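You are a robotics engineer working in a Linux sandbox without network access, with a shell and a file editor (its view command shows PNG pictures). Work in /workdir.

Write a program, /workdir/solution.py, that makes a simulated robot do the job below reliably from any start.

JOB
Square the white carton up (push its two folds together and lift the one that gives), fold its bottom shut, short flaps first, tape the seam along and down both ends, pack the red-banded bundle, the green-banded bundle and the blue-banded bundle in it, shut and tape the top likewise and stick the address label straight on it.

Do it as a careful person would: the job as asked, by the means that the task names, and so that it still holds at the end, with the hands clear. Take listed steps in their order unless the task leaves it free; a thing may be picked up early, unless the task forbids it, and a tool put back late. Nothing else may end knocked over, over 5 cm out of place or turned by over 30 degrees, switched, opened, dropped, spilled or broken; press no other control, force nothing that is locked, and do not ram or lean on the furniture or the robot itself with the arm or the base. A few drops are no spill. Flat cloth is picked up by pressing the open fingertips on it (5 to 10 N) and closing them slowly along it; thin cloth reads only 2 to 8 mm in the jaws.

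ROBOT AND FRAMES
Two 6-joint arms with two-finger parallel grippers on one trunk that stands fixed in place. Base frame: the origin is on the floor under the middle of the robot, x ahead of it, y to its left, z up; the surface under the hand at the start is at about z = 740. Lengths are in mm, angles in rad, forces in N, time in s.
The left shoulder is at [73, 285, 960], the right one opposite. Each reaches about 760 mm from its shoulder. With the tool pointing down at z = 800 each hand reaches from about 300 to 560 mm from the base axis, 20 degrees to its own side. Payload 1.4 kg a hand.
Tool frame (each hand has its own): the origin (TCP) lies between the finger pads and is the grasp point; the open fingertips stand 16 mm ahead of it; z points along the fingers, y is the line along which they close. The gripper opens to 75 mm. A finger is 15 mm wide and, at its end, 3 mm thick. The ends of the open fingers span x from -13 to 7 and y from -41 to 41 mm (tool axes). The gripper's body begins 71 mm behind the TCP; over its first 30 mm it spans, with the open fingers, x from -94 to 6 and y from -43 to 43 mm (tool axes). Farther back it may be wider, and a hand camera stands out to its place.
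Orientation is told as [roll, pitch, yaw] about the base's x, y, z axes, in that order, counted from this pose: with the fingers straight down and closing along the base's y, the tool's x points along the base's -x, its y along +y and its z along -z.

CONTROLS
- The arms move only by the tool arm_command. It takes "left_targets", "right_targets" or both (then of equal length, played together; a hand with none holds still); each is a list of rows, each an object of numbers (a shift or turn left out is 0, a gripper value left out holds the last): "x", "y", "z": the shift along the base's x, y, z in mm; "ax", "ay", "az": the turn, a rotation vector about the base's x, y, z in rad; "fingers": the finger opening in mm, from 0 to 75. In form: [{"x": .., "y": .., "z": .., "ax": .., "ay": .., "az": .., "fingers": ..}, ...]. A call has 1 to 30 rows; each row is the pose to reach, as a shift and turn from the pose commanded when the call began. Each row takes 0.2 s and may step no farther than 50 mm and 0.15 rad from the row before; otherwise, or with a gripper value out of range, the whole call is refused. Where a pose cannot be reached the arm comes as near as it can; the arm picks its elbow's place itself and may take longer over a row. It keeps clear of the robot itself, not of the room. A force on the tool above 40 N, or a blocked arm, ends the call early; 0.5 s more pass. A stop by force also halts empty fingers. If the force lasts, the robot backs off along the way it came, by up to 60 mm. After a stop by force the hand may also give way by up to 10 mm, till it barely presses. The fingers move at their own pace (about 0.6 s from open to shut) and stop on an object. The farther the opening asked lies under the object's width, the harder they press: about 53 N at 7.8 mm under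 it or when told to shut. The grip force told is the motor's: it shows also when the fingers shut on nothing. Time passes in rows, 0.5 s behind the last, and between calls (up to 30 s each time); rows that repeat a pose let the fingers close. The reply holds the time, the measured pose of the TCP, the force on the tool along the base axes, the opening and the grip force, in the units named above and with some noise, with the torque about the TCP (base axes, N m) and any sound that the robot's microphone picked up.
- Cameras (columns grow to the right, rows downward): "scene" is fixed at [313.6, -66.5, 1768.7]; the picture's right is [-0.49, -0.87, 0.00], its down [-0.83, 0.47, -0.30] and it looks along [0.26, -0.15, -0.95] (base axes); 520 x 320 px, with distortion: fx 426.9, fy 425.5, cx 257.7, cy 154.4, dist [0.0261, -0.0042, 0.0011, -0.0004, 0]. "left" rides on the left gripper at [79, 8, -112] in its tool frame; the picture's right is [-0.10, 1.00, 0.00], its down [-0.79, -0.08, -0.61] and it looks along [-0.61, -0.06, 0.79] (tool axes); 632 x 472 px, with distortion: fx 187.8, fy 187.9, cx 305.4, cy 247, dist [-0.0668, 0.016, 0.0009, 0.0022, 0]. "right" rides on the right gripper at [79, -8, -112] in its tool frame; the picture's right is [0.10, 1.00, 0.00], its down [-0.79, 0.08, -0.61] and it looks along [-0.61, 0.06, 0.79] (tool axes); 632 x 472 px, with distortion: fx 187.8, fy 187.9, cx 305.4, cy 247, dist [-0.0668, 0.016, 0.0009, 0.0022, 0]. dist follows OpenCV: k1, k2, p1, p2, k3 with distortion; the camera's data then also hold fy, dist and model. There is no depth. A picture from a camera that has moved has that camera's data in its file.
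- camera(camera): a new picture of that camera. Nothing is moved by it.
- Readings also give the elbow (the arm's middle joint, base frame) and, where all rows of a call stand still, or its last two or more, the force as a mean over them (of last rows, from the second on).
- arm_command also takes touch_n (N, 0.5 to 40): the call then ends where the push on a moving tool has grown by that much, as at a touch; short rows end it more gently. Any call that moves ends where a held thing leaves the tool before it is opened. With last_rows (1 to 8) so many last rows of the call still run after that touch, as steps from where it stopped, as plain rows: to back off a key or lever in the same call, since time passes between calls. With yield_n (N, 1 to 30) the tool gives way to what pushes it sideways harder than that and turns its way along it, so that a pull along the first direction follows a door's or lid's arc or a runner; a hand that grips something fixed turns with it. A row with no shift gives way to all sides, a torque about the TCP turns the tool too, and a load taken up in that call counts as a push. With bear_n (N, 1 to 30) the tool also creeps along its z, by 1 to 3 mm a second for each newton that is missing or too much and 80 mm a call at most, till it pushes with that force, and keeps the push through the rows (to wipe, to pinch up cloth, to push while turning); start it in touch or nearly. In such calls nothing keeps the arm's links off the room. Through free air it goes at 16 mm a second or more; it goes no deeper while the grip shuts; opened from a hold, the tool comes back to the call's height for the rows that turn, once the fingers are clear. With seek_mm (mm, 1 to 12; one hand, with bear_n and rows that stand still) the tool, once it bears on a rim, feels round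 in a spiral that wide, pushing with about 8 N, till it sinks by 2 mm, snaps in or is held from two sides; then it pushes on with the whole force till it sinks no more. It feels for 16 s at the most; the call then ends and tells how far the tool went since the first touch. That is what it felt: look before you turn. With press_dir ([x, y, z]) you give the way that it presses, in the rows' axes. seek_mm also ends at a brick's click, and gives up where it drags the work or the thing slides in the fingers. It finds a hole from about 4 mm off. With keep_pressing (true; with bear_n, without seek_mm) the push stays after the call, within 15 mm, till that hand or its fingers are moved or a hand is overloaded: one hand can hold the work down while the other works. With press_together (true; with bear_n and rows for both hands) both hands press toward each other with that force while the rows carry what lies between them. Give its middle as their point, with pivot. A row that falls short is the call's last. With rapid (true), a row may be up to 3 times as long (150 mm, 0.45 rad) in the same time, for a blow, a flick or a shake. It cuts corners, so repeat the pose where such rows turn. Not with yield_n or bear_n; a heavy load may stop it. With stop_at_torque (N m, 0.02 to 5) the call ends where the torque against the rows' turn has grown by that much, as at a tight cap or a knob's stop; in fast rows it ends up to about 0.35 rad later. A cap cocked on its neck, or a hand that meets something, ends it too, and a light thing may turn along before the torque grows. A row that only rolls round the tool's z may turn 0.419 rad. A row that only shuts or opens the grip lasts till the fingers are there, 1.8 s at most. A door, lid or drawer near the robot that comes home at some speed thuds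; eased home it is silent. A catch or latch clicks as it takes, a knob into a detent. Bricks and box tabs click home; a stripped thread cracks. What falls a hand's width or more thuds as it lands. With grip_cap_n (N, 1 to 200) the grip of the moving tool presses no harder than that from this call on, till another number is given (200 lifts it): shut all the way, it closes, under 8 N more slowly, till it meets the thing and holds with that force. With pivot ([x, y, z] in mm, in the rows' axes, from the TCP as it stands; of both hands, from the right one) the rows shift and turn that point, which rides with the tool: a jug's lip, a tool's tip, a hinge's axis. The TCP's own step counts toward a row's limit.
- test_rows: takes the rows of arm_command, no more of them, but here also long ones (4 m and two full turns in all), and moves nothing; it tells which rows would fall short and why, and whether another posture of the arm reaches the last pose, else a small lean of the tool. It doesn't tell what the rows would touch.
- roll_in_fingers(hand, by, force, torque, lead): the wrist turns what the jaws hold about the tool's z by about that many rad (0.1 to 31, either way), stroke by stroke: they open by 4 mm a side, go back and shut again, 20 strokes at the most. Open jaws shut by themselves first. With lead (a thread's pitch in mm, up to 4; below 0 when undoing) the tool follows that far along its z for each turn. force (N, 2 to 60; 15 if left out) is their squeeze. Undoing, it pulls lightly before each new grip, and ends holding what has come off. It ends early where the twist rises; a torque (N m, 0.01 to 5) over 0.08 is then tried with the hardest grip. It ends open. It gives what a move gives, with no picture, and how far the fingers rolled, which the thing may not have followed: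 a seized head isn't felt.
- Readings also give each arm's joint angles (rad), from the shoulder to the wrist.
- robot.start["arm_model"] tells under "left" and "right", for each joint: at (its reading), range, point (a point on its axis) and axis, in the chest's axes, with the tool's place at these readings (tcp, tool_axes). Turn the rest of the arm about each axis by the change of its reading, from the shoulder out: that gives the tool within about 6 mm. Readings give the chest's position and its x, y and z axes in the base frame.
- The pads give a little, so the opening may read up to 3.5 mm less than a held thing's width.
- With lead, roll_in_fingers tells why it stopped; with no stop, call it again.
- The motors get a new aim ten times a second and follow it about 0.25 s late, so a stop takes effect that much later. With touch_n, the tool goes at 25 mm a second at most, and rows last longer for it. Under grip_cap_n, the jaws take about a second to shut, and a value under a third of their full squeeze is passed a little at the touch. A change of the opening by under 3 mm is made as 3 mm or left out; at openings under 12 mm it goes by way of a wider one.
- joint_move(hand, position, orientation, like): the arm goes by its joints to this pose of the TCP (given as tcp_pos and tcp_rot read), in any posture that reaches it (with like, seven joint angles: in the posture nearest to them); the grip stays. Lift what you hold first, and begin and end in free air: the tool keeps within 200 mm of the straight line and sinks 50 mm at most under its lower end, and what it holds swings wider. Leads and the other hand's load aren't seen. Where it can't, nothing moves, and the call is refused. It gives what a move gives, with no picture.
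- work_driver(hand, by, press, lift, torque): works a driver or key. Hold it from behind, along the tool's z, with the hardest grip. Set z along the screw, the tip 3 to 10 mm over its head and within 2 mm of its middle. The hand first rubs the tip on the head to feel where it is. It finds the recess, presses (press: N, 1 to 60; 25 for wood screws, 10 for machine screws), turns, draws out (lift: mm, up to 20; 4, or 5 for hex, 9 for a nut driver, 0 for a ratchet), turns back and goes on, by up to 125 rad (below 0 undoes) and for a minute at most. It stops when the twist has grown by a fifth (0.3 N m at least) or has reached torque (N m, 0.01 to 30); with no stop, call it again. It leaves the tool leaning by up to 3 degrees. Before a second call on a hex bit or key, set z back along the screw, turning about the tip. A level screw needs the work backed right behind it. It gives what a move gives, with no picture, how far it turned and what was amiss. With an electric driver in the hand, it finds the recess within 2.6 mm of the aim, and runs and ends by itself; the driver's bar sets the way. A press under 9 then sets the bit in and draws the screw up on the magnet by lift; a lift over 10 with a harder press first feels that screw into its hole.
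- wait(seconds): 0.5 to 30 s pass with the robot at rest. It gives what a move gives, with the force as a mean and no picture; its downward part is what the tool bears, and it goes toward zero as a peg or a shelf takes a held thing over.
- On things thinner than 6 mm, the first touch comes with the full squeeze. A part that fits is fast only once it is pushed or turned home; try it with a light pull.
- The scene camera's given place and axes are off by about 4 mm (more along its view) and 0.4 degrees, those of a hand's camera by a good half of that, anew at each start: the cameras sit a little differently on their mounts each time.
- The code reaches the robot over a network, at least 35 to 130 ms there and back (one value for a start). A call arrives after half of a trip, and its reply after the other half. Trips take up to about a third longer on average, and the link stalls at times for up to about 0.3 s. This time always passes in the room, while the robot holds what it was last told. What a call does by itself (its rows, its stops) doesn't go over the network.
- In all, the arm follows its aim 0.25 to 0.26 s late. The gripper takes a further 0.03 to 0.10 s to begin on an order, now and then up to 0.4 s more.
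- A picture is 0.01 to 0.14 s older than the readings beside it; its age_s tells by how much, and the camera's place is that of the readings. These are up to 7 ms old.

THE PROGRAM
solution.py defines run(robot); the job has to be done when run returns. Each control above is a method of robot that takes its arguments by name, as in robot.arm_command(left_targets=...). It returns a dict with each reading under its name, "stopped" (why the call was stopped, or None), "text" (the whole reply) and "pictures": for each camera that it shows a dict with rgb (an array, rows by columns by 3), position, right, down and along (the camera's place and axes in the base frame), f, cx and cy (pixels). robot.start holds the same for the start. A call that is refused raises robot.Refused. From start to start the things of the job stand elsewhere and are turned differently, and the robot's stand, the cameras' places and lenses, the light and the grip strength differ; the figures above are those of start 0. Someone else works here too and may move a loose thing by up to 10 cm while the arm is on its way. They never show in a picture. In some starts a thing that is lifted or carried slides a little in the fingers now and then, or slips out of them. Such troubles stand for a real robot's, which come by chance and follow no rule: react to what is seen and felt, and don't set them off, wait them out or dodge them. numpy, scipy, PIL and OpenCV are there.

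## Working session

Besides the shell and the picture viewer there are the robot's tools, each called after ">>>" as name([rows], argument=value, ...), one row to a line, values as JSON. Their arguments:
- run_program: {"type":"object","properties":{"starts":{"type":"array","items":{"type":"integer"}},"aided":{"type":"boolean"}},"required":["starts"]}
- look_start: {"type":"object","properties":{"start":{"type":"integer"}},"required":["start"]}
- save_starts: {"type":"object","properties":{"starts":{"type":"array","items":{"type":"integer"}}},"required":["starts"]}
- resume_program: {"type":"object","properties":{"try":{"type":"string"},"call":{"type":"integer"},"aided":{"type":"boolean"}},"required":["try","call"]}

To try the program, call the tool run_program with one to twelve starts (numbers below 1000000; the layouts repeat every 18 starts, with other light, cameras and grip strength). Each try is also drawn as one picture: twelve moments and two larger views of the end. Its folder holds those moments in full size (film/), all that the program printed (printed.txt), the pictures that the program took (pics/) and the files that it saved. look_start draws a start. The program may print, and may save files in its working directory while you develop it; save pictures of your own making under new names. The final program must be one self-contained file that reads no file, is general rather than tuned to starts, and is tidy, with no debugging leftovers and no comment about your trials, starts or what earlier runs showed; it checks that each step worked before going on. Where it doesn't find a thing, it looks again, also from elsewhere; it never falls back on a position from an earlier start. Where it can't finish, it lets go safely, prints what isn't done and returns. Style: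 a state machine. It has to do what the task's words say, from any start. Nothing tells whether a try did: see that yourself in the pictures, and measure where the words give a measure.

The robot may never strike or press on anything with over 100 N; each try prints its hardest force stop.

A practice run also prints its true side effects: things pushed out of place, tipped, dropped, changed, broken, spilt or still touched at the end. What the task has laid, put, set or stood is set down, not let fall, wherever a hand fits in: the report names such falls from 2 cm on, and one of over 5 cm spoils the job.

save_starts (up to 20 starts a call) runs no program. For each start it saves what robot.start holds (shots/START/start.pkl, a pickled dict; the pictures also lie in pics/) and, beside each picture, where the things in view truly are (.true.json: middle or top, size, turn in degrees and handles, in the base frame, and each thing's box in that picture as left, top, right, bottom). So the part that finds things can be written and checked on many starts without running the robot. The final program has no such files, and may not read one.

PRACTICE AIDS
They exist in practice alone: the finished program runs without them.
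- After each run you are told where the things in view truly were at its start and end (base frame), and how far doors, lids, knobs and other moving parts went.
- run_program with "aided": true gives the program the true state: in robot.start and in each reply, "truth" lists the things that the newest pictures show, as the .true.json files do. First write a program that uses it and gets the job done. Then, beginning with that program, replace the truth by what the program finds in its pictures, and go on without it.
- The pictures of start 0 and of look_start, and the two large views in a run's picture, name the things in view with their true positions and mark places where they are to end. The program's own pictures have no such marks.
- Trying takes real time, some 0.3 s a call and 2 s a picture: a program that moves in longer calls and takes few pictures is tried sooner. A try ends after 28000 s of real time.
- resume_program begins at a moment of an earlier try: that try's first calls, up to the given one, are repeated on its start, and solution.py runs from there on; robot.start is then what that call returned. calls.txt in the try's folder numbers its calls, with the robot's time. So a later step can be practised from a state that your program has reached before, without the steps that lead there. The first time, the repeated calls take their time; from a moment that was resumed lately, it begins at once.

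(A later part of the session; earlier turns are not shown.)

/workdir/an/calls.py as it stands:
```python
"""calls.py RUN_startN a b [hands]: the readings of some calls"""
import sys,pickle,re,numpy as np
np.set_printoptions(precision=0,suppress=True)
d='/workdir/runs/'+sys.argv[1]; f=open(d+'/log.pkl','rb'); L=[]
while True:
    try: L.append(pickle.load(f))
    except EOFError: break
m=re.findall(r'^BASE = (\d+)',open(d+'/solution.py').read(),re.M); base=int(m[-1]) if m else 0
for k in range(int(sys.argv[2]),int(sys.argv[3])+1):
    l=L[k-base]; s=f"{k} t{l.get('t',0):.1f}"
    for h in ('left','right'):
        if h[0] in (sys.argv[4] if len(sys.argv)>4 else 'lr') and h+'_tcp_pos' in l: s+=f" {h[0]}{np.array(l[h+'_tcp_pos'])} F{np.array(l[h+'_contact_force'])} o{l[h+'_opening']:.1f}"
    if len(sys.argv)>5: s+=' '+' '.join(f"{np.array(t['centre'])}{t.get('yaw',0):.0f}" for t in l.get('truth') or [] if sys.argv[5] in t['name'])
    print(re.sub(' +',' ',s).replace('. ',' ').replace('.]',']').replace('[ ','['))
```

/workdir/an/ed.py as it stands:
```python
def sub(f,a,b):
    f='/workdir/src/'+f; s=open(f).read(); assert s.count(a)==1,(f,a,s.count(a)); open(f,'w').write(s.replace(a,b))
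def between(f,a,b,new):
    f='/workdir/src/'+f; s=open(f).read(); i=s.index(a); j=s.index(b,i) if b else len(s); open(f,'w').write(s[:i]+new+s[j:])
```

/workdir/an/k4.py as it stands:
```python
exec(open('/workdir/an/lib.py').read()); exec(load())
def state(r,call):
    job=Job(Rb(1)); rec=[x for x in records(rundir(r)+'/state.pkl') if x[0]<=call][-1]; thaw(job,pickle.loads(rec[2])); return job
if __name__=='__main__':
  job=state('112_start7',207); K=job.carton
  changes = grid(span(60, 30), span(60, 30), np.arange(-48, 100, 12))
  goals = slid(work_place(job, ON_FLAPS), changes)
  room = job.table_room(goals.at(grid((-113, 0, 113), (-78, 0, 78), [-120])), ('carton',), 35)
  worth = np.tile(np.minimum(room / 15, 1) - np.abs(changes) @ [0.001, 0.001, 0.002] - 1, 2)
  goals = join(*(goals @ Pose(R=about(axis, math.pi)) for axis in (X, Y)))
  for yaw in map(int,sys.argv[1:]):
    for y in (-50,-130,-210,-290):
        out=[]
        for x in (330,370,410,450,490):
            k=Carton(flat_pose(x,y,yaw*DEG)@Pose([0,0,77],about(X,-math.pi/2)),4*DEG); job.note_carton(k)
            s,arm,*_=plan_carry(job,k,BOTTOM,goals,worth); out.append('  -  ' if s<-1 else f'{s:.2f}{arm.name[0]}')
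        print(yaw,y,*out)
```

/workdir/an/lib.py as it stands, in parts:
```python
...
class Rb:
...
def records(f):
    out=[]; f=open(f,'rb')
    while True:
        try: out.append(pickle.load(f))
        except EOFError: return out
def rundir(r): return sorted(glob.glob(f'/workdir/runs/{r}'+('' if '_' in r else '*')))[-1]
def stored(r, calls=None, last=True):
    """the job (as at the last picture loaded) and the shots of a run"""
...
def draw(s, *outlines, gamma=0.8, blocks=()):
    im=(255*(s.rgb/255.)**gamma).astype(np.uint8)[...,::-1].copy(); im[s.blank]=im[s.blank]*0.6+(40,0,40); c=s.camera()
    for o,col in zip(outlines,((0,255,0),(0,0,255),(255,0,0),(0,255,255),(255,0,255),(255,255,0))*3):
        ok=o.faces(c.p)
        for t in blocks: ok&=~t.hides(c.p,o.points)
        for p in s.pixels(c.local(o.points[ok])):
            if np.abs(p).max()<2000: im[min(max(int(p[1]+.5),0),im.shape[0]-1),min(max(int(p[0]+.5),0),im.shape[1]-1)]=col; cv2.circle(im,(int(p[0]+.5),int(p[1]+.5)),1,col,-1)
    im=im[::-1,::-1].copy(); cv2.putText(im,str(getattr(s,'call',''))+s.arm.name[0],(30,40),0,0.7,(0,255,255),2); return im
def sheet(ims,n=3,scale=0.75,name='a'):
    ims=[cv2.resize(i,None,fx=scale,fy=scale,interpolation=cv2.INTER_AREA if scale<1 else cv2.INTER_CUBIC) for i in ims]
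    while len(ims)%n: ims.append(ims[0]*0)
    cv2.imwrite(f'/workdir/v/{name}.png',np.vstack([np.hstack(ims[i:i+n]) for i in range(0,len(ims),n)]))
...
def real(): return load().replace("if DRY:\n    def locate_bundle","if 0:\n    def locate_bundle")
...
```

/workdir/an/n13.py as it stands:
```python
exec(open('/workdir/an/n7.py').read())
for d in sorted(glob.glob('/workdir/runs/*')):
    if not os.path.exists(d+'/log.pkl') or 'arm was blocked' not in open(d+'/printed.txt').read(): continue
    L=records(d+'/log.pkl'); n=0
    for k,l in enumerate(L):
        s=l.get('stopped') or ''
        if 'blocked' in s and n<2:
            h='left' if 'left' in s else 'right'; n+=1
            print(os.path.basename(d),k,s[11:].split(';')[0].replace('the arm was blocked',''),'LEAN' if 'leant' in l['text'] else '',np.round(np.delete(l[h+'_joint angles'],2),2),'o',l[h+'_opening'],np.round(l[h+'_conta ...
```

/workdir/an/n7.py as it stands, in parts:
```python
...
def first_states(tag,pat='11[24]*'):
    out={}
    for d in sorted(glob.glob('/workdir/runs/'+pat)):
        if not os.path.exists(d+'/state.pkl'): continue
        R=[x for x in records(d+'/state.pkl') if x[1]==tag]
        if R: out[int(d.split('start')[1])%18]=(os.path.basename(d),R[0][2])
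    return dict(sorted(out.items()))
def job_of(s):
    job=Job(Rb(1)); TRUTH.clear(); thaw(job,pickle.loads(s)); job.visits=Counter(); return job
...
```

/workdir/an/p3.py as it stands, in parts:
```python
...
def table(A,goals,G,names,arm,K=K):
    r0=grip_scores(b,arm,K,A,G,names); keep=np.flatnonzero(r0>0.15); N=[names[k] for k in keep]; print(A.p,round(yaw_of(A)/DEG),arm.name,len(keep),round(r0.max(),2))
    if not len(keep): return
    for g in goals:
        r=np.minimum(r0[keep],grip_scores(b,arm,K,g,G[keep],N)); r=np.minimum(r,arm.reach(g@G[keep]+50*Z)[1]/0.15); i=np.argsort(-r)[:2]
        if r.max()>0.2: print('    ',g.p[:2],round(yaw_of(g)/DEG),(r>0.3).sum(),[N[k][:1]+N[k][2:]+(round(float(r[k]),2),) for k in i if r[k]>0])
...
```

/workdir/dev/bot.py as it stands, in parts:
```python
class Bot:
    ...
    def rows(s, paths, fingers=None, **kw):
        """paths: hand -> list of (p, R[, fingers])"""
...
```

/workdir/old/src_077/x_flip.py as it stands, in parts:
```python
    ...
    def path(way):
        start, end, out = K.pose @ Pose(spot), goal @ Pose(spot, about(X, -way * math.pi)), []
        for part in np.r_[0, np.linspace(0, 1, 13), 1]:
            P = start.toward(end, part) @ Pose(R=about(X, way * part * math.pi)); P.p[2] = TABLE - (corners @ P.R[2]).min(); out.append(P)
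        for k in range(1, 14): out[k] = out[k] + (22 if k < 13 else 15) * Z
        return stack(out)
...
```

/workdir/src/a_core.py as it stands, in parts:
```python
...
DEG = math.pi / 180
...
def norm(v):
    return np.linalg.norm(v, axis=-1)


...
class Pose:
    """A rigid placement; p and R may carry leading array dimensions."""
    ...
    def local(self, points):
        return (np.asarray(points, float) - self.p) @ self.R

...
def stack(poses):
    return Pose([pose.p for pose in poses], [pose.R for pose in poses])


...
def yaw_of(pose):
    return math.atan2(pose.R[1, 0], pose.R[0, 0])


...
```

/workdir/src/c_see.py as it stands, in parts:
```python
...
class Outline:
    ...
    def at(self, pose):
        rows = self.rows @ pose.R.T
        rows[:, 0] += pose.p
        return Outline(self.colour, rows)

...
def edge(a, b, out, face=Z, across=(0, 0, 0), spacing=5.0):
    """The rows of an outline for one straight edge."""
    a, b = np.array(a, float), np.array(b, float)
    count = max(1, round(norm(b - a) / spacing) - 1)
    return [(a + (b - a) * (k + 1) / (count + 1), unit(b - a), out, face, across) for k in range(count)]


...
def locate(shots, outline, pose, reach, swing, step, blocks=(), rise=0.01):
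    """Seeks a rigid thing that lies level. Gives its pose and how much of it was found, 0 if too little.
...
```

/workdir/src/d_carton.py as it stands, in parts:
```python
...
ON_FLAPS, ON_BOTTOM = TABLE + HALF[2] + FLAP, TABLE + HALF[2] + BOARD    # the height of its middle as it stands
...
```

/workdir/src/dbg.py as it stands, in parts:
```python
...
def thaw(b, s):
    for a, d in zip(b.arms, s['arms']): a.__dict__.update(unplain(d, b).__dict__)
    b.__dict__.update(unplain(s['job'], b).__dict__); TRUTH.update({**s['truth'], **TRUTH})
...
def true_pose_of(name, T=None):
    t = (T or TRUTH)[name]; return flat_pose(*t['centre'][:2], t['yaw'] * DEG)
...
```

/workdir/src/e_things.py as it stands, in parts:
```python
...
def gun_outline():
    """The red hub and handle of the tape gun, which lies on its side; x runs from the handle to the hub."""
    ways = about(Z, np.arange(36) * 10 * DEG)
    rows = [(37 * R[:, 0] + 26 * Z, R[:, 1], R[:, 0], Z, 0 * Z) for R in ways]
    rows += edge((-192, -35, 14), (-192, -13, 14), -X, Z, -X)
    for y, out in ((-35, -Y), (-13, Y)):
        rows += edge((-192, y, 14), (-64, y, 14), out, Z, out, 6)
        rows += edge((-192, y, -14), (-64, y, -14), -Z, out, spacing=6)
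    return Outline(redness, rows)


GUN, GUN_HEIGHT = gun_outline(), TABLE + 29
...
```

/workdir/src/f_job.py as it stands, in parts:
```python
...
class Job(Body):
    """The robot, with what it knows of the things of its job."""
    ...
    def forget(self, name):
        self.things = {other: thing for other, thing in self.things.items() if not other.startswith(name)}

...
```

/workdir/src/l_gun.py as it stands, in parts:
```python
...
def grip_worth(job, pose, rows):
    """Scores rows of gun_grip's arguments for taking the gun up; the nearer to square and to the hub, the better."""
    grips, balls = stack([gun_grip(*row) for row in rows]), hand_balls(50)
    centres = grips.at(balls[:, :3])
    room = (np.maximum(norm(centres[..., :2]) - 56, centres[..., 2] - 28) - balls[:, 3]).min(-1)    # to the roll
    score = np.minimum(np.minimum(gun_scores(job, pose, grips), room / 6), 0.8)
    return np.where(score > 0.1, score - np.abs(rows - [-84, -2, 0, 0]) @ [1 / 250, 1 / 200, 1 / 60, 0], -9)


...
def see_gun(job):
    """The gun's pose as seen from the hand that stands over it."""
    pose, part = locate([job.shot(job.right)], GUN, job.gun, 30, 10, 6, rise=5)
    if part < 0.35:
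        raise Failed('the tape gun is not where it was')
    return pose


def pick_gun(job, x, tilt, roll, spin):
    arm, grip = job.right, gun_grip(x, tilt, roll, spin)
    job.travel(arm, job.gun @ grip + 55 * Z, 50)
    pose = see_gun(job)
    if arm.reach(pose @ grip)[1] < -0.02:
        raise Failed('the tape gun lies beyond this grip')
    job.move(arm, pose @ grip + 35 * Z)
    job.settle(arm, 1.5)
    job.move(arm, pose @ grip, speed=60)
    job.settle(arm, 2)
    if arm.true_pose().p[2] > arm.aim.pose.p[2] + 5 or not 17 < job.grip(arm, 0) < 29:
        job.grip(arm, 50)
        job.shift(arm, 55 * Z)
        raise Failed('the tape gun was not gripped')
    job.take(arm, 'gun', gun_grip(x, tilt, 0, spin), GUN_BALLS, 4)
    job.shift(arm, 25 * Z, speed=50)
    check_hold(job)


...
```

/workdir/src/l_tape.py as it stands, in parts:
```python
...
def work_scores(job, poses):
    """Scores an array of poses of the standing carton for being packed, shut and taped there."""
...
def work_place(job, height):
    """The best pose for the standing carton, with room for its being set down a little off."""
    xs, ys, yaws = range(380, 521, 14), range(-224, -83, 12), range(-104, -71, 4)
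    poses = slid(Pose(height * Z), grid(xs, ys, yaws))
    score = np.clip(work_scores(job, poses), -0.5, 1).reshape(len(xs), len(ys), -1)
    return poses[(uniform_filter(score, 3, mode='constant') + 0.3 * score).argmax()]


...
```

```bash
cd /workdir && sed -i "s/s=l.get('stopped') or ''/s=isinstance(l,dict) and l.get('stopped') or ''/" an/n13.py; python3 an/n13.py
```

```text
048_start1 6 row 3 (right hand):   [ 0.   -0.13  2.62 -0.64  1.16 -0.37] o 21.7 [-0. -0.  0.]
048_start1 7 row 12 (right hand):   [ 0.17 -0.2   2.67 -0.62  1.33 -0.34] o 21.7 [-1.  0.  2.]
049_start1 27 row 3 (left hand):   [ 0.56  0.73  1.12  0.33  1.08 -0.06] o 0.0 [1. 1. 0.]
049_start1 28 row 10 (left hand):   [ 0.56  0.72  1.15  0.27  1.1  -0.05] o 0.0 [2. 0. 1.]
053_start1 8 row 3 (left hand):  (hand on something outside)  [0.88 0.54 1.41 0.35 1.59 0.19] o 44.5 [ 1. -2.  2.]
054_start1 9 row 5 (left hand):  (hand on something outside)  [ 0.87  0.53  2.01 -0.9   1.68  1.68] o 74.9 [0. 2. 2.]
089_start6 50 row 3 (left hand):  (hand on something outside)  [ 0.74  0.59  1.7  -0.66  0.9   1.41] o 74.5 [-1. -0.  2.]
090_start6 22 row 1 (left hand):  (hand on the other arm) LEAN [ 0.78  0.59  1.74 -0.7   1.01  1.37] o 74.8 [-0. -1.  2.]
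094_start6 25 row 12 (left hand):  (hand on something outside)  [0.82 0.9  0.82 0.82 1.86 1.35] o 0.0 [ 1. -1.  0.]
096_start6 14 row 2 (right hand):  (forearm on something outside) LEAN [-0.3   1.22  0.88  1.25  0.82 -0.36] o 0.0 [ 1. -0. -0.]
099_start6 11 row 14 (right hand):  LEAN [-0.56  0.86  1.52  1.03  0.24 -0.42] o 0.0 [-1.  0.  1.]
102_start6 173 row 6 (left hand):  (hand on something outside)  [ 0.8   0.98  0.91  0.89  1.05 -1.79] o 0.0 [-0. -0. -0.]
103_start6 30 row 3 (left hand):   [0.65 1.19 0.76 0.62 0.9  1.34] o 0.0 [-0. -2.  1.]
104_start6 43 row 1 (left hand):  (hand on something outside)  [0.58 1.1  1.03 1.06 1.65 1.1 ] o 0.0 [ 2. -0.  1.]
104_start6 72 row 1 (left hand):  (hand on something outside)  [ 0.58  0.69  2.15 -0.34  1.71  1.68] o 0.0 [-2.  1.  2.]
110_start6 16 row 12 (right hand):  LEAN [-0.62  0.83  1.36  1.25  0.56 -0.53] o 0.0 [ 0. -1. -0.]
110_start6 18 row 8 (right hand):  LEAN [-0.65  1.07  1.24  1.36  0.32 -0.72] o 0.0 [2. 1. 1.]
112_start4 151 row 3 (left hand):  LEAN [0.35 0.79 1.46 0.78 0.84 0.18] o 0.0 [-1.  0.  0.]
114_start110 542 row 8 (right hand):   [-0.17 -0.67  2.67 -0.44  1.52 -0.04] o 21.8 [ 0. -0. -3.]
114_start110 546 row 7 (right hand):   [-0.16 -0.68  2.68 -0.44  1.52 -0.04] o 21.8 [-1.  0. -3.]
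```

```bash
cd /workdir && cat src/k_shut.py; sed -n '/^def line_up/,$p' src/j_stand.py
```

```text
# ---------------------------------------------------------------- folding the flaps shut

HEEL_TIP, HEEL_WAY = np.array([-12.0, 0, 15]), unit([81.0, 0, 80])      # the ridge behind the shut fingers
SPRUNG = 47 * DEG                                                       # where a flap rests that has been shut
SHUT = {(side, TOP): math.pi / 2 for side in SIDES}
LID_GUESSES = [SHUT | {(side, TOP): SPRUNG for side in sides} for sides in ((), ('front',), ('back',), SIDES)]
PADDLE = np.array([-40, 65.0, -58])                                     # on the broad back of an open finger
SHORT_STROKE = [(12, 17, 35, 7.5), (25, 15, 35, 8), (40, 12, 35, 7.5), (55, 8, 35, 7), (70, 2, 30, 6.5),
                (85, -6, 25, 6.5), (96, -14, 20, 7), (104, -21, 18, 7),
                (104, -21, 18, 7)]                                      # the flap's angle, the heel's slope and overlap, the force
LONG_STROKE = [(12, 12, 9.5), (25, 10, 10.5), (37, 8, 11), (50, 6, 11.5), (60, 4, 10.5), (72, 2, 9.5), (83, 0, 9),
               (90, 0, 10)]                                             # the flap's angle, the paddle's roll, the force


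def heel_step(spot, way, slope, back, push, yaw=0, roll=0):
    """The heel on a spot, some way back from the fingertips, which point along a way and rise by a slope."""
    ahead = about(Z, yaw * DEG) @ way * math.cos(slope * DEG) + Z * math.sin(slope * DEG)
    R = axes(ahead, x=Z) @ about(Z, roll * DEG) @ axes(HEEL_WAY, x=X).T
    point = HEEL_TIP - back * HEEL_WAY - Y * np.sign(R[2, 1]) * (3 + 0.22 * back) * min(1, abs(roll) / 15)
    return Step(placed(spot, R, point), push, 0, point)


def short_stroke(carton, side, yaw=0, roll=0, shift=0):
    """The heel bears on the free edge of a short flap, and slides it in and down from where it stands."""
    way, now = -carton.wall(side).R[:, 2], carton.angles[side, TOP] / DEG
    stages = [stage for stage in SHORT_STROKE if stage[0] > now + 8]
    stages = [(now, stages[0][1], 35, force) for force in (3, 6.5)] + stages
    return [heel_step(carton.flap(side, TOP, angle * DEG).at([shift, FLAP, BOARD]) - 8 * Z * (angle < 90), way, slope,
                      back, force * (0.15 * way * (angle < 80) - Z), yaw, roll) for angle, slope, back, force in stages]


def long_step(carton, side, angle, roll, force):
    """The left paddle bears on the left end of a long flap's free edge."""
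    along, inward = carton.pose.R[:, 0], -carton.wall(side).R[:, 2]
    R = axes(along - 0.14 * Z, y=-Z) @ about(Z, -SIDES[side][1] * roll * DEG)
    spot = carton.flap(side, TOP, angle * DEG).at([0, FLAP, BOARD]) - 90 * along
    return Step(placed(spot, R, PADDLE), force * (0.12 * inward - Z), 75, PADDLE)


def long_stroke(carton, side):
    """The paddle slides a long flap in and down from where it stands."""
    now = carton.angles[side, TOP] / DEG
    stages = [stage for stage in LONG_STROKE if stage[0] > min(now, 70) + 6]
    return [long_step(carton, side, *stage) for stage in [(now, stages[0][1], force) for force in (3, 7)] + stages]


def bridge_step(carton, height, force, back=0, aside=0):
    """The right heel across the free edges of both short flaps."""
    return heel_step(carton.lid.at([back - 3, 25 + aside, height]), -carton.pose.R[:, 0], 0, 59, -force * Z, 0, -8)


def latch_step(carton, height, force):
    """The right fingertips on the folded front flap."""
    return heel_step(carton.lid.at([65, -32, height]), -carton.pose.R[:, 0], -14, 0, -force * Z, 0, -8)


def bear(job, arm, steps, settled=3):
    """Goes through steps that press down, harder where the tool lags behind and less hard where it runs ahead."""
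    extra = 0.0
    for number, step in enumerate(steps):
        for _ in range(3):
            job.follow({arm: [Step(step.pose, step.push - extra * Z, step.fingers, step.point)]}, 60)
            if number > 2 and number % 2: job.trace(number, round(extra, 1))
            behind = lag(arm)[2] * (number >= settled)
            extra = np.clip(extra + 0.12 * behind, -1, 3.5)
            if behind < 9:
                break


def fold_short(job):
    """Breaks the creases of the short flaps, so that they stay half folded."""
    carton = job.carton
    side = next((side for side in SHORT if carton.angles[side, TOP] < 49 * DEG), None)
    if not side or carton.closing:
        return fold_long
    arm, options = job.left if side == 'left' else job.right, grid(span(30, 10), span(45, 15), span(25, 25))
    poses = stack([stack([step.pose for step in short_stroke(carton, side, *one)[1::2]]) for one in options])
    score = np.minimum(job.rate(arm, poses, opening=0, ignore=('arm', 'carton')),
                       hand_room(carton, poses, 0, ('carton ' + side,)) / 15).min(1)
    chosen = options[(score - np.abs(options) @ [1 / 200, 1 / 300, 1 / 300]).argmax()]
    job.rest(job.other(arm))
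    carton = hover(job, arm, lambda seen: short_stroke(seen, side, *chosen)[0].pose + 28 * Z, 0)
    steps = short_stroke(carton, side, *chosen)
    bear(job, arm, steps)
    job.follow({arm: [Step(steps[-4].pose), Step(steps[-5].pose + 55 * Z)]}, 80)
    job.note_carton(job.carton.folded({(side, TOP): 55 * DEG}))
    job.rest(job.left)
    find_carton(job, {side: (-6, 80)})
    return fold_short if side == 'left' else line_up


def fold_down(job, side, upto=90):
    """Brings the left hand over a long flap and folds it. Gives the steps beyond an angle, which are left out."""
    eye = job.right if side == 'front' else job.left
    steps = long_stroke(hover(job, job.left, lambda seen: long_stroke(seen, side)[0].pose + 25 * Z, 75, eye), side)
    later = sum(stage[0] > upto for stage in LONG_STROKE)
    bear(job, job.left, steps[:len(steps) - later])
    return steps[len(steps) - later:]


def holds_lid(job):
    """Whether the left hand still bears on the shut flaps."""
    return job.left.aim.push is not None and abs(lag(job.left)[2]) < 12


def fold_long(job):
    """Holds the short flaps down and folds the long ones over them; the left hand stays to keep all shut."""
    left, right = job.arms
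    if not job.carton.closing:
        carton = hover(job, right, lambda seen: bridge_step(seen, 85, 0).pose, 0)
        bear(job, right, [bridge_step(carton, *mark) for mark in ((45, 1), (30, 4, -7), (15, 7, -13), (0, 11, -15))])
        if lag(right)[2] > 10:
            raise Failed('the short flaps do not go down')
        job.note_carton(job.carton.folded({(side, TOP): 95 * DEG for side in SHORT}))
        steps = fold_down(job, 'front', 50)
        job.follow({right: [bridge_step(carton, *mark) for mark in ((8, 0, -10), (45, 0, 25, 8), (100, 0, 80, 10))]}, 80)
        bear(job, left, steps, 0)
    else:
        fold_down(job, 'front')
    job.note_carton(job.carton.folded({(side, TOP): math.pi / 2 for side in (*SHORT, 'front')}))
    carton = hover(job, right, lambda seen: latch_step(seen, 30, 0).pose, 0)
    bear(job, right, [latch_step(carton, 4, force) for force in (3, 11)])
    job.follow({left: [Step(left.true_pose()), Step(left.true_pose() + 100 * Z)]}, 100)
    fold_down(job, 'back')
    job.move(left, left.aim.pose, push=-12 * Z, point=PADDLE)
    job.follow({right: [latch_step(carton, height, 0) for height in (4, 50)]}, 80)
    job.note_carton(job.carton.folded(SHUT))
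    carton = find_carton(job, guesses=LID_GUESSES)
    job.trace('shut')
    if not holds_lid(job) or min(carton.angles[side, TOP] for side in LONG) < 80 * DEG:
        raise Failed('the long flaps are not held shut')
    return swing


def review_flaps(job):
    """Sees how the flaps stand after they had to be let go."""
    eased = {(side, TOP): min(job.carton.angles[side, TOP], 55 * DEG) for side in SIDES}
    guesses = [eased, eased | {('front', TOP): SPRUNG}, LID_GUESSES[-1], SHUT]
    find_carton(job, {} if job.carton.closing else dict.fromkeys(SHORT, (-6, 80)), guesses)
    return line_up
def line_up(job):
    """Sets the standing carton where both hands can work at its top."""
    job.rest(job.left)
    carton = find_carton(job)
    work = work_place(job, carton.pose.p[2])
    here, there = work_scores(job, stack([carton.pose, work]))
    job.trace('line up', round(here, 2), round(there, 2), work.p, round(yaw_of(work) / DEG))
    if here > min(0.5, 0.7 * there) or np.max(np.divide(carton.pose.gap(work), (11, 4 * DEG))) < 1:
        return pack if carton.taped and len(job.packed) < len(BANDS) else fold_short
    if carton.closing:
        score, *plan = plan_slide(job, work)
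    else:
        score, *plan = plan_carry(job, carton, TOP, stack([work, slid(work, (0, 0, 180))]), np.zeros(2))
    if score < 0:
        raise Failed('the carton cannot be set in place')
    (carry_between if carton.closing else carry_carton)(job, *plan)
    return line_up
```

```bash
cd /workdir && sed -n '/-> line_up/,/-> take_gun/p' runs/114_start110/printed.txt | sed "s,  *, ,g; s/ yaw / /; s/ t=.*//" | cut -c1-110 | head -75 | awk '/->/||NR%2==0'
```

```text
[198] -> line_up
 sight_carton 200r (-16 -4 1 y-0.4 s-0 2 0 -2 1)
 find_carton (-16 -3 1 y-0.5 s0 5 1 1 1)
 sight_carton 205l None
 [213] lifted | [ 440. -161. 889.] -106 [-0.01 -0.06 1. ] th 97 L-0 R-1 F-2 B0 | l-1,-0,-4 r1,1,-2
 [217] down | [ 421. -164. 868.] -95 th 98 L-0 R-1 F0 B0 | l1,-1,2 r1,0,-2
[219] -> line_up
 sight_carton 224r (-15 -1 1 y-0.9 s-0 5 0 -0 5)
 [224] line up 0.69 0.71 [ 408. -164. 867.5] -96 | [ 420. -164. 866.] -95 th 98 L-0 R-1 F0 B0 | l1,1,-2 r1,-0,
[224] -> fold_short
 sight_carton 227l (-12 -0 0 y-1.0 s1 4 2 -1 4)
 [234] 5 0.2 | [ 418. -163. 866.] -97 th 96 L54 R-1 F-4 B0 | l1,-2,-1 r-1,-2,-0
 [238] 9 -1.0 | [ 415. -145. 874.] -99 [0.09 0.01 1. ] th 93 L103 R-1 F-2 B0 | l-8,-2,-10 r-1,-2,0
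 sight_carton 245r (-12 -4 1 y-0.6 s-0 -1 1 -0 3)
[245] -> fold_short
 [253] 3 0.0 | [ 415. -156. 866.] -99 th 93 L54 R23 F-1 B0 | l-0,0,-2 r1,-3,-2
 [257] 7 -1.0 | [ 414. -162. 866.] -100 th 93 L54 R85 F-1 B0 | l-0,0,-2 r1,-5,-2
 sight_carton 263r (-15 -2 1 y-1.2 s0 2 3 1 2)
 find_carton (-14 -2 1 y-0.7 s1 1 -1 0 3)
[266] -> line_up
 sight_carton 268r (-17 -6 1 y-0.8 s1 0 -1 1 0)
 find_carton (-17 -3 1 y-0.4 s-0 1 1 1 1)
 sight_carton 273l (-19 -1 -2 y-1.1 s1 1 -0 2 -1)
 [280] lifted | [ 407. -164. 892.] -99 th 93 L54 R53 F-2 B0 | l-0,0,-5 r-1,1,-1
 [284] down | [ 421. -162. 868.] -95 th 93 L54 R53 F-2 B0 | l1,-0,-3 r-1,1,-1
[286] -> line_up
 sight_carton 292r (-15 0 1 y-1.0 s1 1 -1 0 5)
 [292] line up 0.65 0.71 [ 408. -164. 867.49] -96 | [ 420. -162. 866.] -95 th 93 L54 R53 F-1 B0 | l0,0,-1 r1,-
[292] -> fold_short
[292] -> fold_long
 [302] 3 0.0 | [ 414. -177. 866.] -91 th 92 L102 R89 F-1 B-1 | l0,0,-1 r5,-6,-9
 [310] 3 0.0 | [ 414. -177. 866.] -91 th 92 L102 R90 F23 B-1 | l-4,-5,-6 r5,-5,-9
 [317] 3 -1.0 | [ 420. -177. 866.] -89 th 92 L90 R90 F90 B-2 | l-4,-4,-7 r2,1,-1
 sight_carton 325l (-15 0 -1 y-0.0 s-0 0 0 -0 -1)
 [335] 5 -0.2 | [ 418. -177. 866.] -89 th 92 L90 R90 F90 B76 | l-8,-18,-33 r3,-6,-5
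 [339] 9 -1.0 | [ 420. -177. 866.] -89 th 92 L90 R90 F90 B90 | l-5,-1,-2 r3,-4,-5
 sight_carton 346r (-20 -5 2 y-1.1 s2 0 0 0 0)
 [346] shut | [ 420. -177. 866.] -89 th 92 L90 R90 F90 B90 | l-4,-1,-1 r1,-1,-1
[346] -> swing
 [346] swing [-0.8 -0.3 0.2 0.6 0.6 0.1 -0.9 -1.9 -1.9 -2. -2. -1.9 -1.9] -8.0 | [ 420. -177. 866.] -89 th 92 
 [352] swung | [ 403. -180. 866.] -97 th 88 L90 R90 F90 B90 | l-1,-4,-1 r-0,-5,-1
 sight_carton 357r (-14 -4 2 y-0.5 s-1 0 0 0 0)
```

```bash
cd /workdir && cat > an/n14.py <<'E'
exec(open('/workdir/an/lib.py').read()); exec(real())
ims=[]
for r,c in (('114_start110',361),('114_start110',449),('114_start110',516),('114_start108',360),('114_start108',359)):
    recs=[x[0] for x in records(rundir(r)+'/shots.pkl') if abs(x[0]-c)<1]
    if not recs: continue
    job,S=stored(r,recs); s=S[0]
    pose,part=locate([s],GUN,job.gun,30,10,6,rise=5); T=true_pose_of('red tape gun',s.truth)@Pose([31.4,6.2,29])
    print(r,c,'prior',np.round(job.gun.p),'seen',np.round(pose.p),round(yaw_of(pose)/DEG,1),'%.2f'%part,'true',np.round(T.p),yaw_of(T)/DEG,'seen in prior',np.round(job.gun.local(pose.p)))
    ims.append(draw(s,GUN.at(pose),GUN.at(job.gun)))
sheet(ims[:4],2,1.0)
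E
python3 an/n14.py; sed -n '/^def search/,/^def locate_held/p' src/c_see.py
```

```text
114_start110 361 prior [ 210. -607.  769.] seen [ 227. -624.  761.] -47.8 0.86 true [ 226. -604.  769.] -48.0 seen in prior [25.  1. -8.]
114_start110 449 prior [ 209. -609.  769.] seen [ 219. -615.  768.] -47.0 0.71 true [ 227. -605.  769.] -48.0 seen in prior [12.  3. -1.]
114_start110 516 prior [ 210. -609.  769.] seen [ 219. -615.  769.] -47.1 0.71 true [ 227. -606.  769.] -48.0 seen in prior [10.  2. -0.]
114_start108 360 prior [ 247. -697.  769.] seen [ 262. -702.  767.] -35.4 0.87 true [ 252. -690.  769.] -36.0 seen in prior [15.  4. -2.]
def search(shots, outline, pose, reach, swing, step, pull=0.0):
    """The pose with the most support for an outline, within a reach (x, y) and a swing (degrees) of a first one.

    Pull is the support that the square of the distance from the first one costs.
    """
    per_mm = 1.3 / DEG / norm(outline.points[:, :2]).max()
    changes = grid(*(span(r, step) for r in np.broadcast_to(reach, 2)), span(swing, step * per_mm))
    thinned = outline[np.unique(np.linspace(0, len(outline.points) - 1, max(40, 2000000 // len(changes))).astype(int))]
    scores = support(shots, thinned, slid(pose, changes), 0.8 * step) - pull * norm(changes[:, :2]) ** 2
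    while step > 2.5:
        step /= 2
        near = grid(*[(-step, 0, step)] * 3) * [1, 1, per_mm * (swing > 0)]
        changes = np.unique(np.round((changes[np.argsort(-scores)[:16], None] + near).reshape(-1, 3), 3), axis=0)
        scores = support(shots, outline, slid(pose, changes), max(step, 2.5)) - pull * norm(changes[:, :2]) ** 2
    return slid(pose, changes[scores.argmax()])


def fit(shots, model, spread, blocks=(), radii=(5, 3, 2)):
    """Fits the unknowns of a model, which gives an outline for them, to the edges in pictures.

    Gives the unknowns, their doubt, and the part of the outline in view that lies on an edge.
    """
    x, cameras = np.zeros(len(spread)), [shot.camera() for shot in shots]
    for radius in radii:
        outline = model(x)
        marks = [shot.edges(outline, camera, radius, blocks) for shot, camera in zip(shots, cameras)]

        def misfit(unknowns):
            points = model(unknowns).points
            return np.concatenate([((shot.pixels(camera.local(points[index])) - found) * normal).sum(-1)
                                   for shot, camera, (index, found, normal, _) in zip(shots, cameras, marks)])

        x, doubt = solve(misfit, x, spread, max(0.6, radius / 5), 4)
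    return x, doubt, (np.abs(misfit(x)) < 1.3).sum() / max(sum(mark[3] for mark in marks), 20)


def locate(shots, outline, pose, reach, swing, step, blocks=(), rise=0.01):
    """Seeks a rigid thing that lies level. Gives its pose and how much of it was found, 0 if too little.

    Rise is the doubt about its height, as the arm that carries the camera sees it.
    """
    pose = search(shots, outline, pose, reach, swing, step)
    x, doubt, part = fit(shots, lambda x: outline.at(slid(pose, x[:3]) + x[3] * Z), (8, 8, 6, rise), blocks)
    return slid(pose, x[:3]) + x[3] * Z, part * (doubt[:3].max() < 2 + rise / 3)


def locate_held(shot, outline, hold, doubt, arm=None):
```

View /workdir/v/a.png

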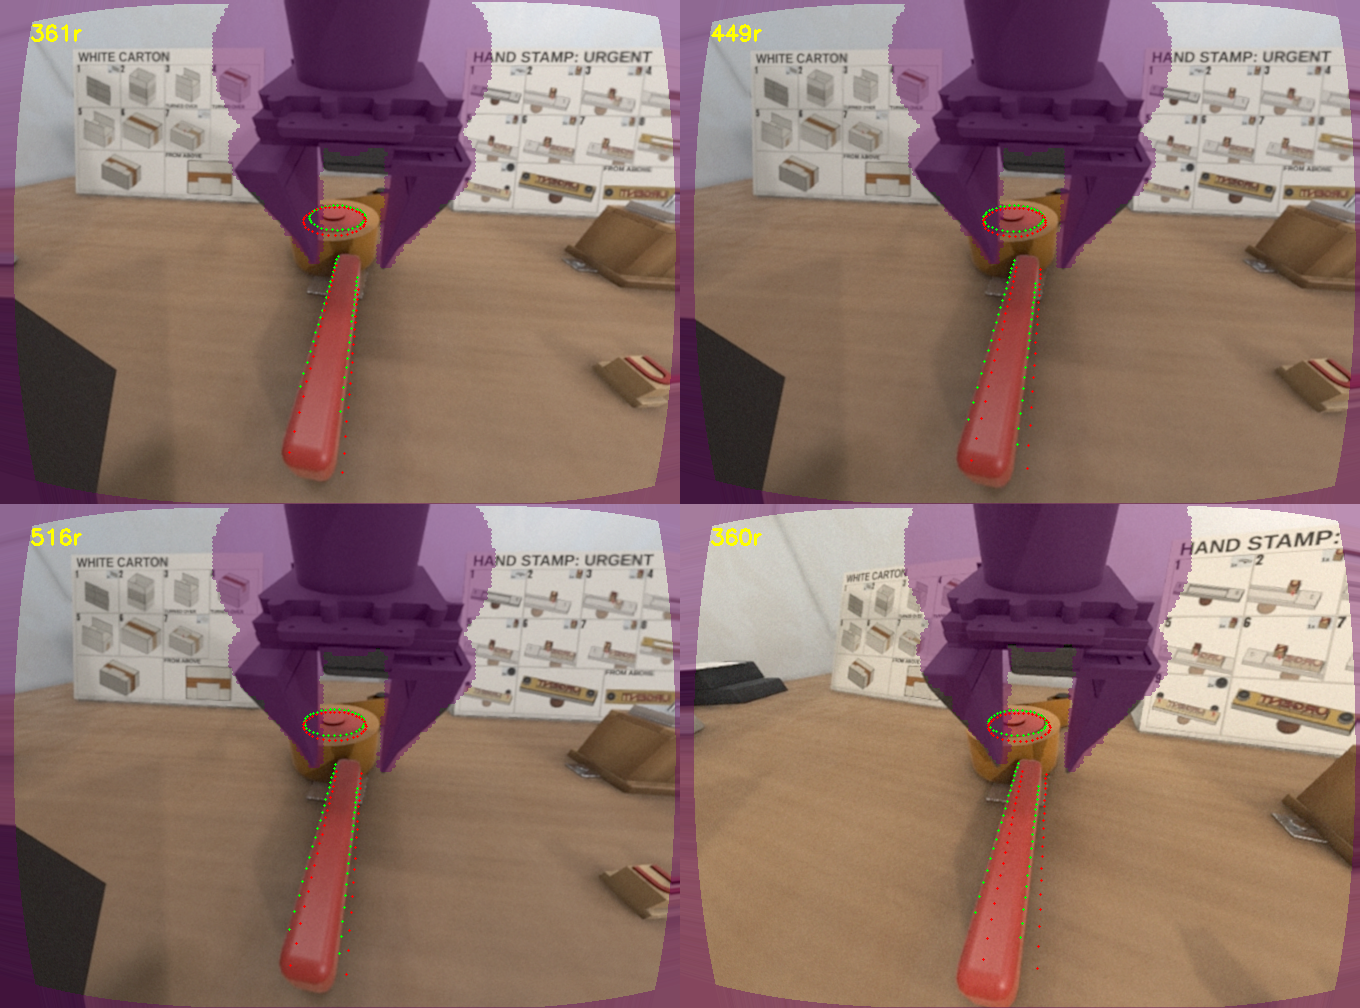

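```bash
cd /workdir && sed -n '/^class Outline/,/^def rectangle/p' src/c_see.py | head -60; python3 - <<'E'
import sys; sys.path.insert(0,'/workdir/an')
from ed import *
sub('e_things.py','''    rows += edge((-192, -35, 14), (-192, -13, 14), -X, Z, -X)
''','''    rows += edge((-192, -33, 14), (-192, -15, 14), -X, Z, -X, 2)
    rows += edge((-191, -32, -12), (-191, -16, -12), -Z, -X, spacing=2)
''')
E
cat > an/n15.py <<'E'
exec(open('/workdir/an/lib.py').read()); exec(real())
for d in sorted(glob.glob('/workdir/runs/11[24]*')):
    r=os.path.basename(d); calls=[]
    if 'take_gun' not in open(d+'/printed.txt').read(): continue
    for rec in records(d+'/shots.pkl'):
        j=Job(Rb(1)); thaw(j,rec[3])
        if rec[1]=='right' and j.gun and j.right.fingers==50 and norm(j.right.aim.pose.p-j.gun.at([-95,-24,55]))<50: calls.append(rec[0])
    out=[]
    for c in calls:
        job,S=stored(r,[c]); s=S[0]; pose,part=locate([s],GUN,job.gun,30,10,6,rise=5)
        out.append(f"{'S' if job.right.aim.pose.R[:,0]@job.gun.R[:,0]<0 else 'n'}{np.round(job.gun.local(pose.p)).astype(int)}{part:.1f}")
    print(r,*out)
E
python3 an/n15.py
```

```text
class Outline:
    """Points on the edges at which a colour falls off.

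    Each comes with the way along its edge, the way out of its face, that face's normal, and the normal of
    a like face across the edge (or zero), which has to be turned away for the edge to show.
    """

    def __init__(self, colour, rows):
        self.colour, self.rows = colour, np.reshape(rows, (-1, 5, 3))
        self.points, self.along, self.out, self.face, self.across = self.rows.transpose(1, 0, 2)

    def __add__(self, other):
        return Outline(self.colour, np.vstack([self.rows, other.rows]))

    def __getitem__(self, index):
        return Outline(self.colour, self.rows[index])

    def at(self, pose):
        rows = self.rows @ pose.R.T
        rows[:, 0] += pose.p
        return Outline(self.colour, rows)

    def beside(self, normal):
        """The same edges with a like face of this normal across them."""
        rows = self.rows.copy()
        rows[:, 4] = normal
        return Outline(self.colour, rows)

    def faces(self, eye):
        """Which points are turned so that they show from an eye (or an array of eyes)."""
        return ((eye @ self.face.T > (self.points * self.face).sum(-1))
                & (eye @ self.across.T <= (self.points * self.across).sum(-1)))


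def edge(a, b, out, face=Z, across=(0, 0, 0), spacing=5.0):
    """The rows of an outline for one straight edge."""
    a, b = np.array(a, float), np.array(b, float)
    count = max(1, round(norm(b - a) / spacing) - 1)
    return [(a + (b - a) * (k + 1) / (count + 1), unit(b - a), out, face, across) for k in range(count)]


def rectangle(low, high, z, spacing=5.0):
112_start0 S[21  6 -3]0.8 S[9 1 0]0.8 n[-3  4  6]0.7
112_start1 n[0 0 3]0.7 n[0 0 3]0.8
112_start11 S[ 2 -2  2]0.7 n[-1 -3  3]0.9 n[0 0 4]0.9 S[1 2 3]0.7
114_start108 S[15  4 -2]0.8 S[ 6 -6  4]0.7 n[-5  1  6]0.8 n[0 5 6]0.8 S[13  1 -2]0.9
114_start110 S[4 2 2]0.7 S[12  3 -1]0.6 S[10  2  0]0.6 n[-4  5  3]0.9
114_start123 n[0 0 5]1.0 n[1 3 5]1.0 n[1 2 5]1.0
114_start125 S[18  0 -7]0.8 n[-1 -2  3]0.8
```

```bash
cd /workdir && python3 - <<'E'
import sys; sys.path.insert(0,'/workdir/an')
from ed import *
sub('l_gun.py','''    pose = see_gun(job)
    if arm.reach''','''    pose = see_gun(job)
    if spin:        # the hub is then seen edge on, which tells only how the gun lies sideways
        pose = pose @ Pose(pose.local(job.gun.p) * [1, 0, 1])
    if arm.reach''')
sub('l_gun.py',"room / 6), 0.8)","(room - rows[:, 3] / 40) / 6), 0.8)")
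sub('e_things.py','''    rows += edge((-192, -33, 14), (-192, -15, 14), -X, Z, -X, 2)
    rows += edge((-191, -32, -12), (-191, -16, -12), -Z, -X, spacing=2)
''','''    rows += edge((-192, -35, 14), (-192, -13, 14), -X, Z, -X)
''')
E
grep -E "line up|swing \[|steady" runs/114_start123/printed.txt | sed "s,  *, ,g; s/ yaw / /; s/ th .*//" | cut -c1-170;  sed -n '/^\[639\]/,/FAIL/p' runs/114_start123/printed.txt | sed "s,  *, ,g; s/ yaw / /; s/ t=.*//" | cut -c1-130; sed -n '/^\[751\]/,/FAIL/p' runs/114_start123/printed.txt | sed "s,  *, ,g; s/ yaw / /; s/ t=.*//" | cut -c1-130 | tail -6
```

```text
 [191] line up -1.93 0.11 [ 380. -224. 867.5] -100 | [ 386. -222. 866.] -92
 [211] line up 0.05 0.11 [ 380. -224. 867.5] -100 | [ 385. -223. 866.] -100
 [261] line up 0.11 0.11 [ 380. -224. 867.49] -100 | [ 379. -222. 866.] -103
 [312] swing [-1.6 -1.3 -0.9 -0.4 0.1 0.1 -0.7 -1.3 -1.9 -1.9 -1.8 -1.9 -2. ] -6.0 | [ 390. -222. 866.] -97
 [321] swing [-9.7 -1.6 -1.3 -0.9 -0.5 0. 0.1 -0.4 -1.2 -1.8 -1.9 -1.8 -1.9] 0.0 | [ 378. -223. 866.] -103
 [352] steady 16.321065184886663 12.055165645942708 1.1220269722810041 [-45. 25. 3.] [ 0.71 0.13 -0.7 ] | [ 377. -229. 866.] -103
 [408] line up 0.13 0.11 [ 450. -224. 790.5] -88 | [ 457. -222. 793.] -92
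 [460] line up 0.13 0.11 [ 450. -224. 790.5] -88 | [ 457. -222. 793.] -92
 [505] line up 0.13 0.11 [ 450. -224. 790.5] -88 | [ 457. -223. 793.] -92
 [555] line up -0.28 0.11 [ 450. -224. 790.5] -88 | [ 459. -226. 792.] -92
 [577] line up 0.12 0.11 [ 450. -224. 790.5] -88 | [ 468. -223. 792.] -87
 [629] swing [-2.7 -2.2 -1.6 -1. -0.3 0. 0. -0. -0.8 -0.2 -0.7 -1.2 -1.8] 0.0 | [ 476. -231. 792.] -86
 [691] line up 0.04 0.11 [ 450. -224. 790.5] -88 | [ 476. -231. 792.] -86
 [707] line up 0.1 0.11 [ 450. -224. 790.5] -88 | [ 474. -227. 792.] -88
 [740] swing [-3. -2.5 -2. -1.4 -0.7 0.1 0.1 0.1 -0.4 -1.2 -0.5 -1. -1.5] 0.0 | [ 474. -227. 792.] -88
[639] -> tape
 [642] hold [-81.04 -25.11 -10.19] [ 0.03 -1.38 0.08] | [ 476. -231. 792.] -86 th 91 L90 R90 F89 B90 | l-5,-5,-10 r3,0,-4
 [643] 140 -41 85 | [ 476. -231. 792.] -86 th 91 L90 R90 F89 B90 | l-5,-5,-10 r0,1,-3
 [648] 126.0 -41.0 85.0 -7.0 | [ 476. -231. 792.] -86 th 91 L90 R90 F89 B90 | l-3,-7,-11 r-5,-4,-1
 [649] 126.0 -13.0 85.0 -6.0 -1.0 | [ 476. -231. 792.] -86 th 91 L90 R90 F89 B90 | l-3,-7,-11 r0,-2,-1
 [651] 104 22 82 | [ 476. -231. 792.] -86 th 91 L90 R90 F89 B90 | l-4,-6,-11 r0,-2,-2
 [652] 104.0 16.0 82.0 0.0 3.0 | [ 476. -231. 792.] -86 th 91 L90 R90 F90 B90 | l-4,-6,-11 r-2,-9,-5
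 [653] 104.0 16.0 82.0 0.0 7.0 | [ 476. -231. 792.] -86 th 91 L90 R90 F90 B90 | l-4,-6,-11 r-2,-7,-2
 [654] 25.0 16.0 82.0 -1.0 7.0 | [ 476. -231. 792.] -86 th 91 L90 R90 F90 B90 | l-4,-5,-11 r-4,-3,-1
 [658] -104.0 16.0 18.0 -1.0 7.0 | [ 476. -231. 792.] -86 th 91 L90 R90 F90 B90 | l1,0,1 r-16,-0,-34
 FAIL 658 Failed the carton gives way under the gun at: tape:2475 < roll:2452
 [763] 104 22 82 | [ 474. -227. 792.] -88 th 91 L90 R90 F90 B90 | l0,-4,-4 r-0,0,-2
 [764] 104.0 16.0 82.0 0.0 3.0 | [ 473. -227. 792.] -88 th 91 L90 R90 F90 B90 | l0,-4,-4 r-1,-7,-6
 [765] 104.0 16.0 82.0 0.0 7.0 | [ 473. -227. 792.] -88 th 91 L90 R90 F90 B90 | l0,-4,-4 r-0,-6,-1
 [766] 25.0 16.0 82.0 -1.0 7.0 | [ 473. -227. 792.] -88 th 91 L90 R90 F90 B90 | l0,-4,-4 r-3,-2,-1
 [770] -104.0 16.0 18.0 -1.0 7.0 | [ 474. -227. 792.] -88 th 91 L90 R90 F90 B90 | l4,-2,3 r-16,1,-24
 FAIL 770 Failed the carton gives way under the gun at: tape:2475 < roll:2452
```

```bash
cd /workdir && grep -hE "^ +\[[0-9]+\] -104.0 16" runs/11[24]*/printed.txt | sed 's/.*| //' | tr '\n' ';'; cat > an/n16.py <<'E'
exec(open('/workdir/an/n7.py').read())
for n,(r,s) in first_states('shelve').items():
    job=job_of(s); job.forget('bundle'); job.forget('carton'); out=[]
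    for h in (ON_FLAPS,ON_FLAPS-77):
        W=work_place(job,h); out.append(f"{np.round(W.p[:2])}{yaw_of(W)/DEG:.0f} {work_scores(job,stack([W]))[0]:.2f}")
    print(n,*out,'table',np.round(job.table.p[:2]),'label',np.round(job.label.p[:2]),'leaflet',np.round(job.things['leaflet'].pose.p[:2]) if 'leaflet' in job.things else None,flush=True)
E
python3 an/n16.py
```

```text
l1,1,-2 r-0,0,5;l4,1,-2 r1,2,5;l-0,3,0 r-0,3,4;l1,0,1 r-16,-0,-34;l4,-2,3 r-16,1,-24;l-0,1,-1 r-5,3,3;0 [ 478. -164.]-84 0.71 [ 506. -152.]-80 0.83 table [612. 134.] label [ 749. -200.] leaflet [ 664. -589.]
1 [ 478. -128.]-84 1.00 [ 506. -140.]-80 0.95 table [626. 207.] label [758. -79.] leaflet [ 645. -486.]
2 [ 408. -176.]-96 0.59 [ 520. -164.]-80 0.71 table [578. 162.] label [649. -42.] leaflet [ 657. -507.]
3 [ 450. -200.]-84 0.35 [ 450. -224.]-88 0.11 table [510. 163.] label [ 615. -178.] leaflet [ 576. -545.]
4 [ 464. -188.]-84 0.47 [ 520. -176.]-76 0.59 table [553. 131.] label [ 686. -207.] leaflet [ 520. -598.]
5 [ 436. -140.]-92 0.95 [ 436. -152.]-92 0.83 table [564. 337.] label [683.  89.] leaflet [ 605. -319.]
7 [ 464. -128.]-88 1.00 [ 506. -140.]-84 0.95 table [626. 276.] label [ 705. -125.] leaflet [ 607. -449.]
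8 [ 380. -224.]-96 0.05 [ 408. -224.]-96 0.11 table [524. 157.] label [ 655. -159.] leaflet [ 502. -489.]
9 [ 464. -128.]-88 1.00 [ 506. -140.]-84 0.95 table [589. 233.] label [726. -84.] leaflet [ 565. -476.]
10 [ 464. -152.]-84 0.83 [ 464. -176.]-88 0.59 table [575. 170.] label [ 630. -215.] leaflet [ 644. -551.]
11 [ 478. -128.]-84 1.00 [ 506. -128.]-80 1.00 table [584. 307.] label [ 711. -117.] leaflet [ 607. -461.]
12 [ 464. -152.]-84 0.83 [ 506. -164.]-80 0.71 table [582. 160.] label [ 728. -192.] leaflet [ 639. -562.]
13 [ 450. -200.]-84 0.35 [ 408. -224.]-96 0.11 table [507. 168.] label [ 649. -178.] leaflet [ 502. -496.]
14 [ 380. -200.]-96 0.35 [ 408. -224.]-96 0.11 table [482. 204.] label [ 581. -106.] leaflet [ 498. -541.]
15 [ 450. -200.]-84 0.35 [ 450. -224.]-88 0.11 table [508. 167.] label [ 610. -148.] leaflet [ 523. -579.]
16 [ 464. -188.]-84 0.47 [ 520. -188.]-76 0.40 table [517. 168.] label [ 676. -128.] leaflet [ 485. -552.]
17 [ 478. -164.]-84 0.60 [ 506. -152.]-80 0.83 table [627. 132.] label [ 769. -177.] leaflet [ 640. -525.]
```

```bash
cd /workdir && python3 an/calls.py 114_start110 540 547 l; python3 an/calls.py 114_start110 360 364 l
```

```text
540 t0.0
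541 t1095.3 l[395 -119 974] F[-1 -1 11] o73.4
542 t1098.0 l[393 -119 988] F[0 -1 2] o74.2
543 t1098.8 l[391 -120 997] F[1 0 3] o74.2
544 t1099.6 l[392 -119 996] F[-0 1 2] o74.2
545 t1101.2 l[392 -119 996] F[-1 0 2] o74.2
546 t1104.1 l[391 -118 1002] F[0 0 1] o74.2
547 t1104.9 l[391 -118 1006] F[0 0 2] o74.2
360 t746.5 l[371 -148 975] F[-1 1 12] o73.4
361 t0.0
362 t747.9 l[371 -149 992] F[-0 1 3] o74.2
363 t748.7 l[371 -149 1001] F[-1 2 3] o74.2
364 t749.5 l[371 -150 1001] F[-1 0 2] o74.2
```

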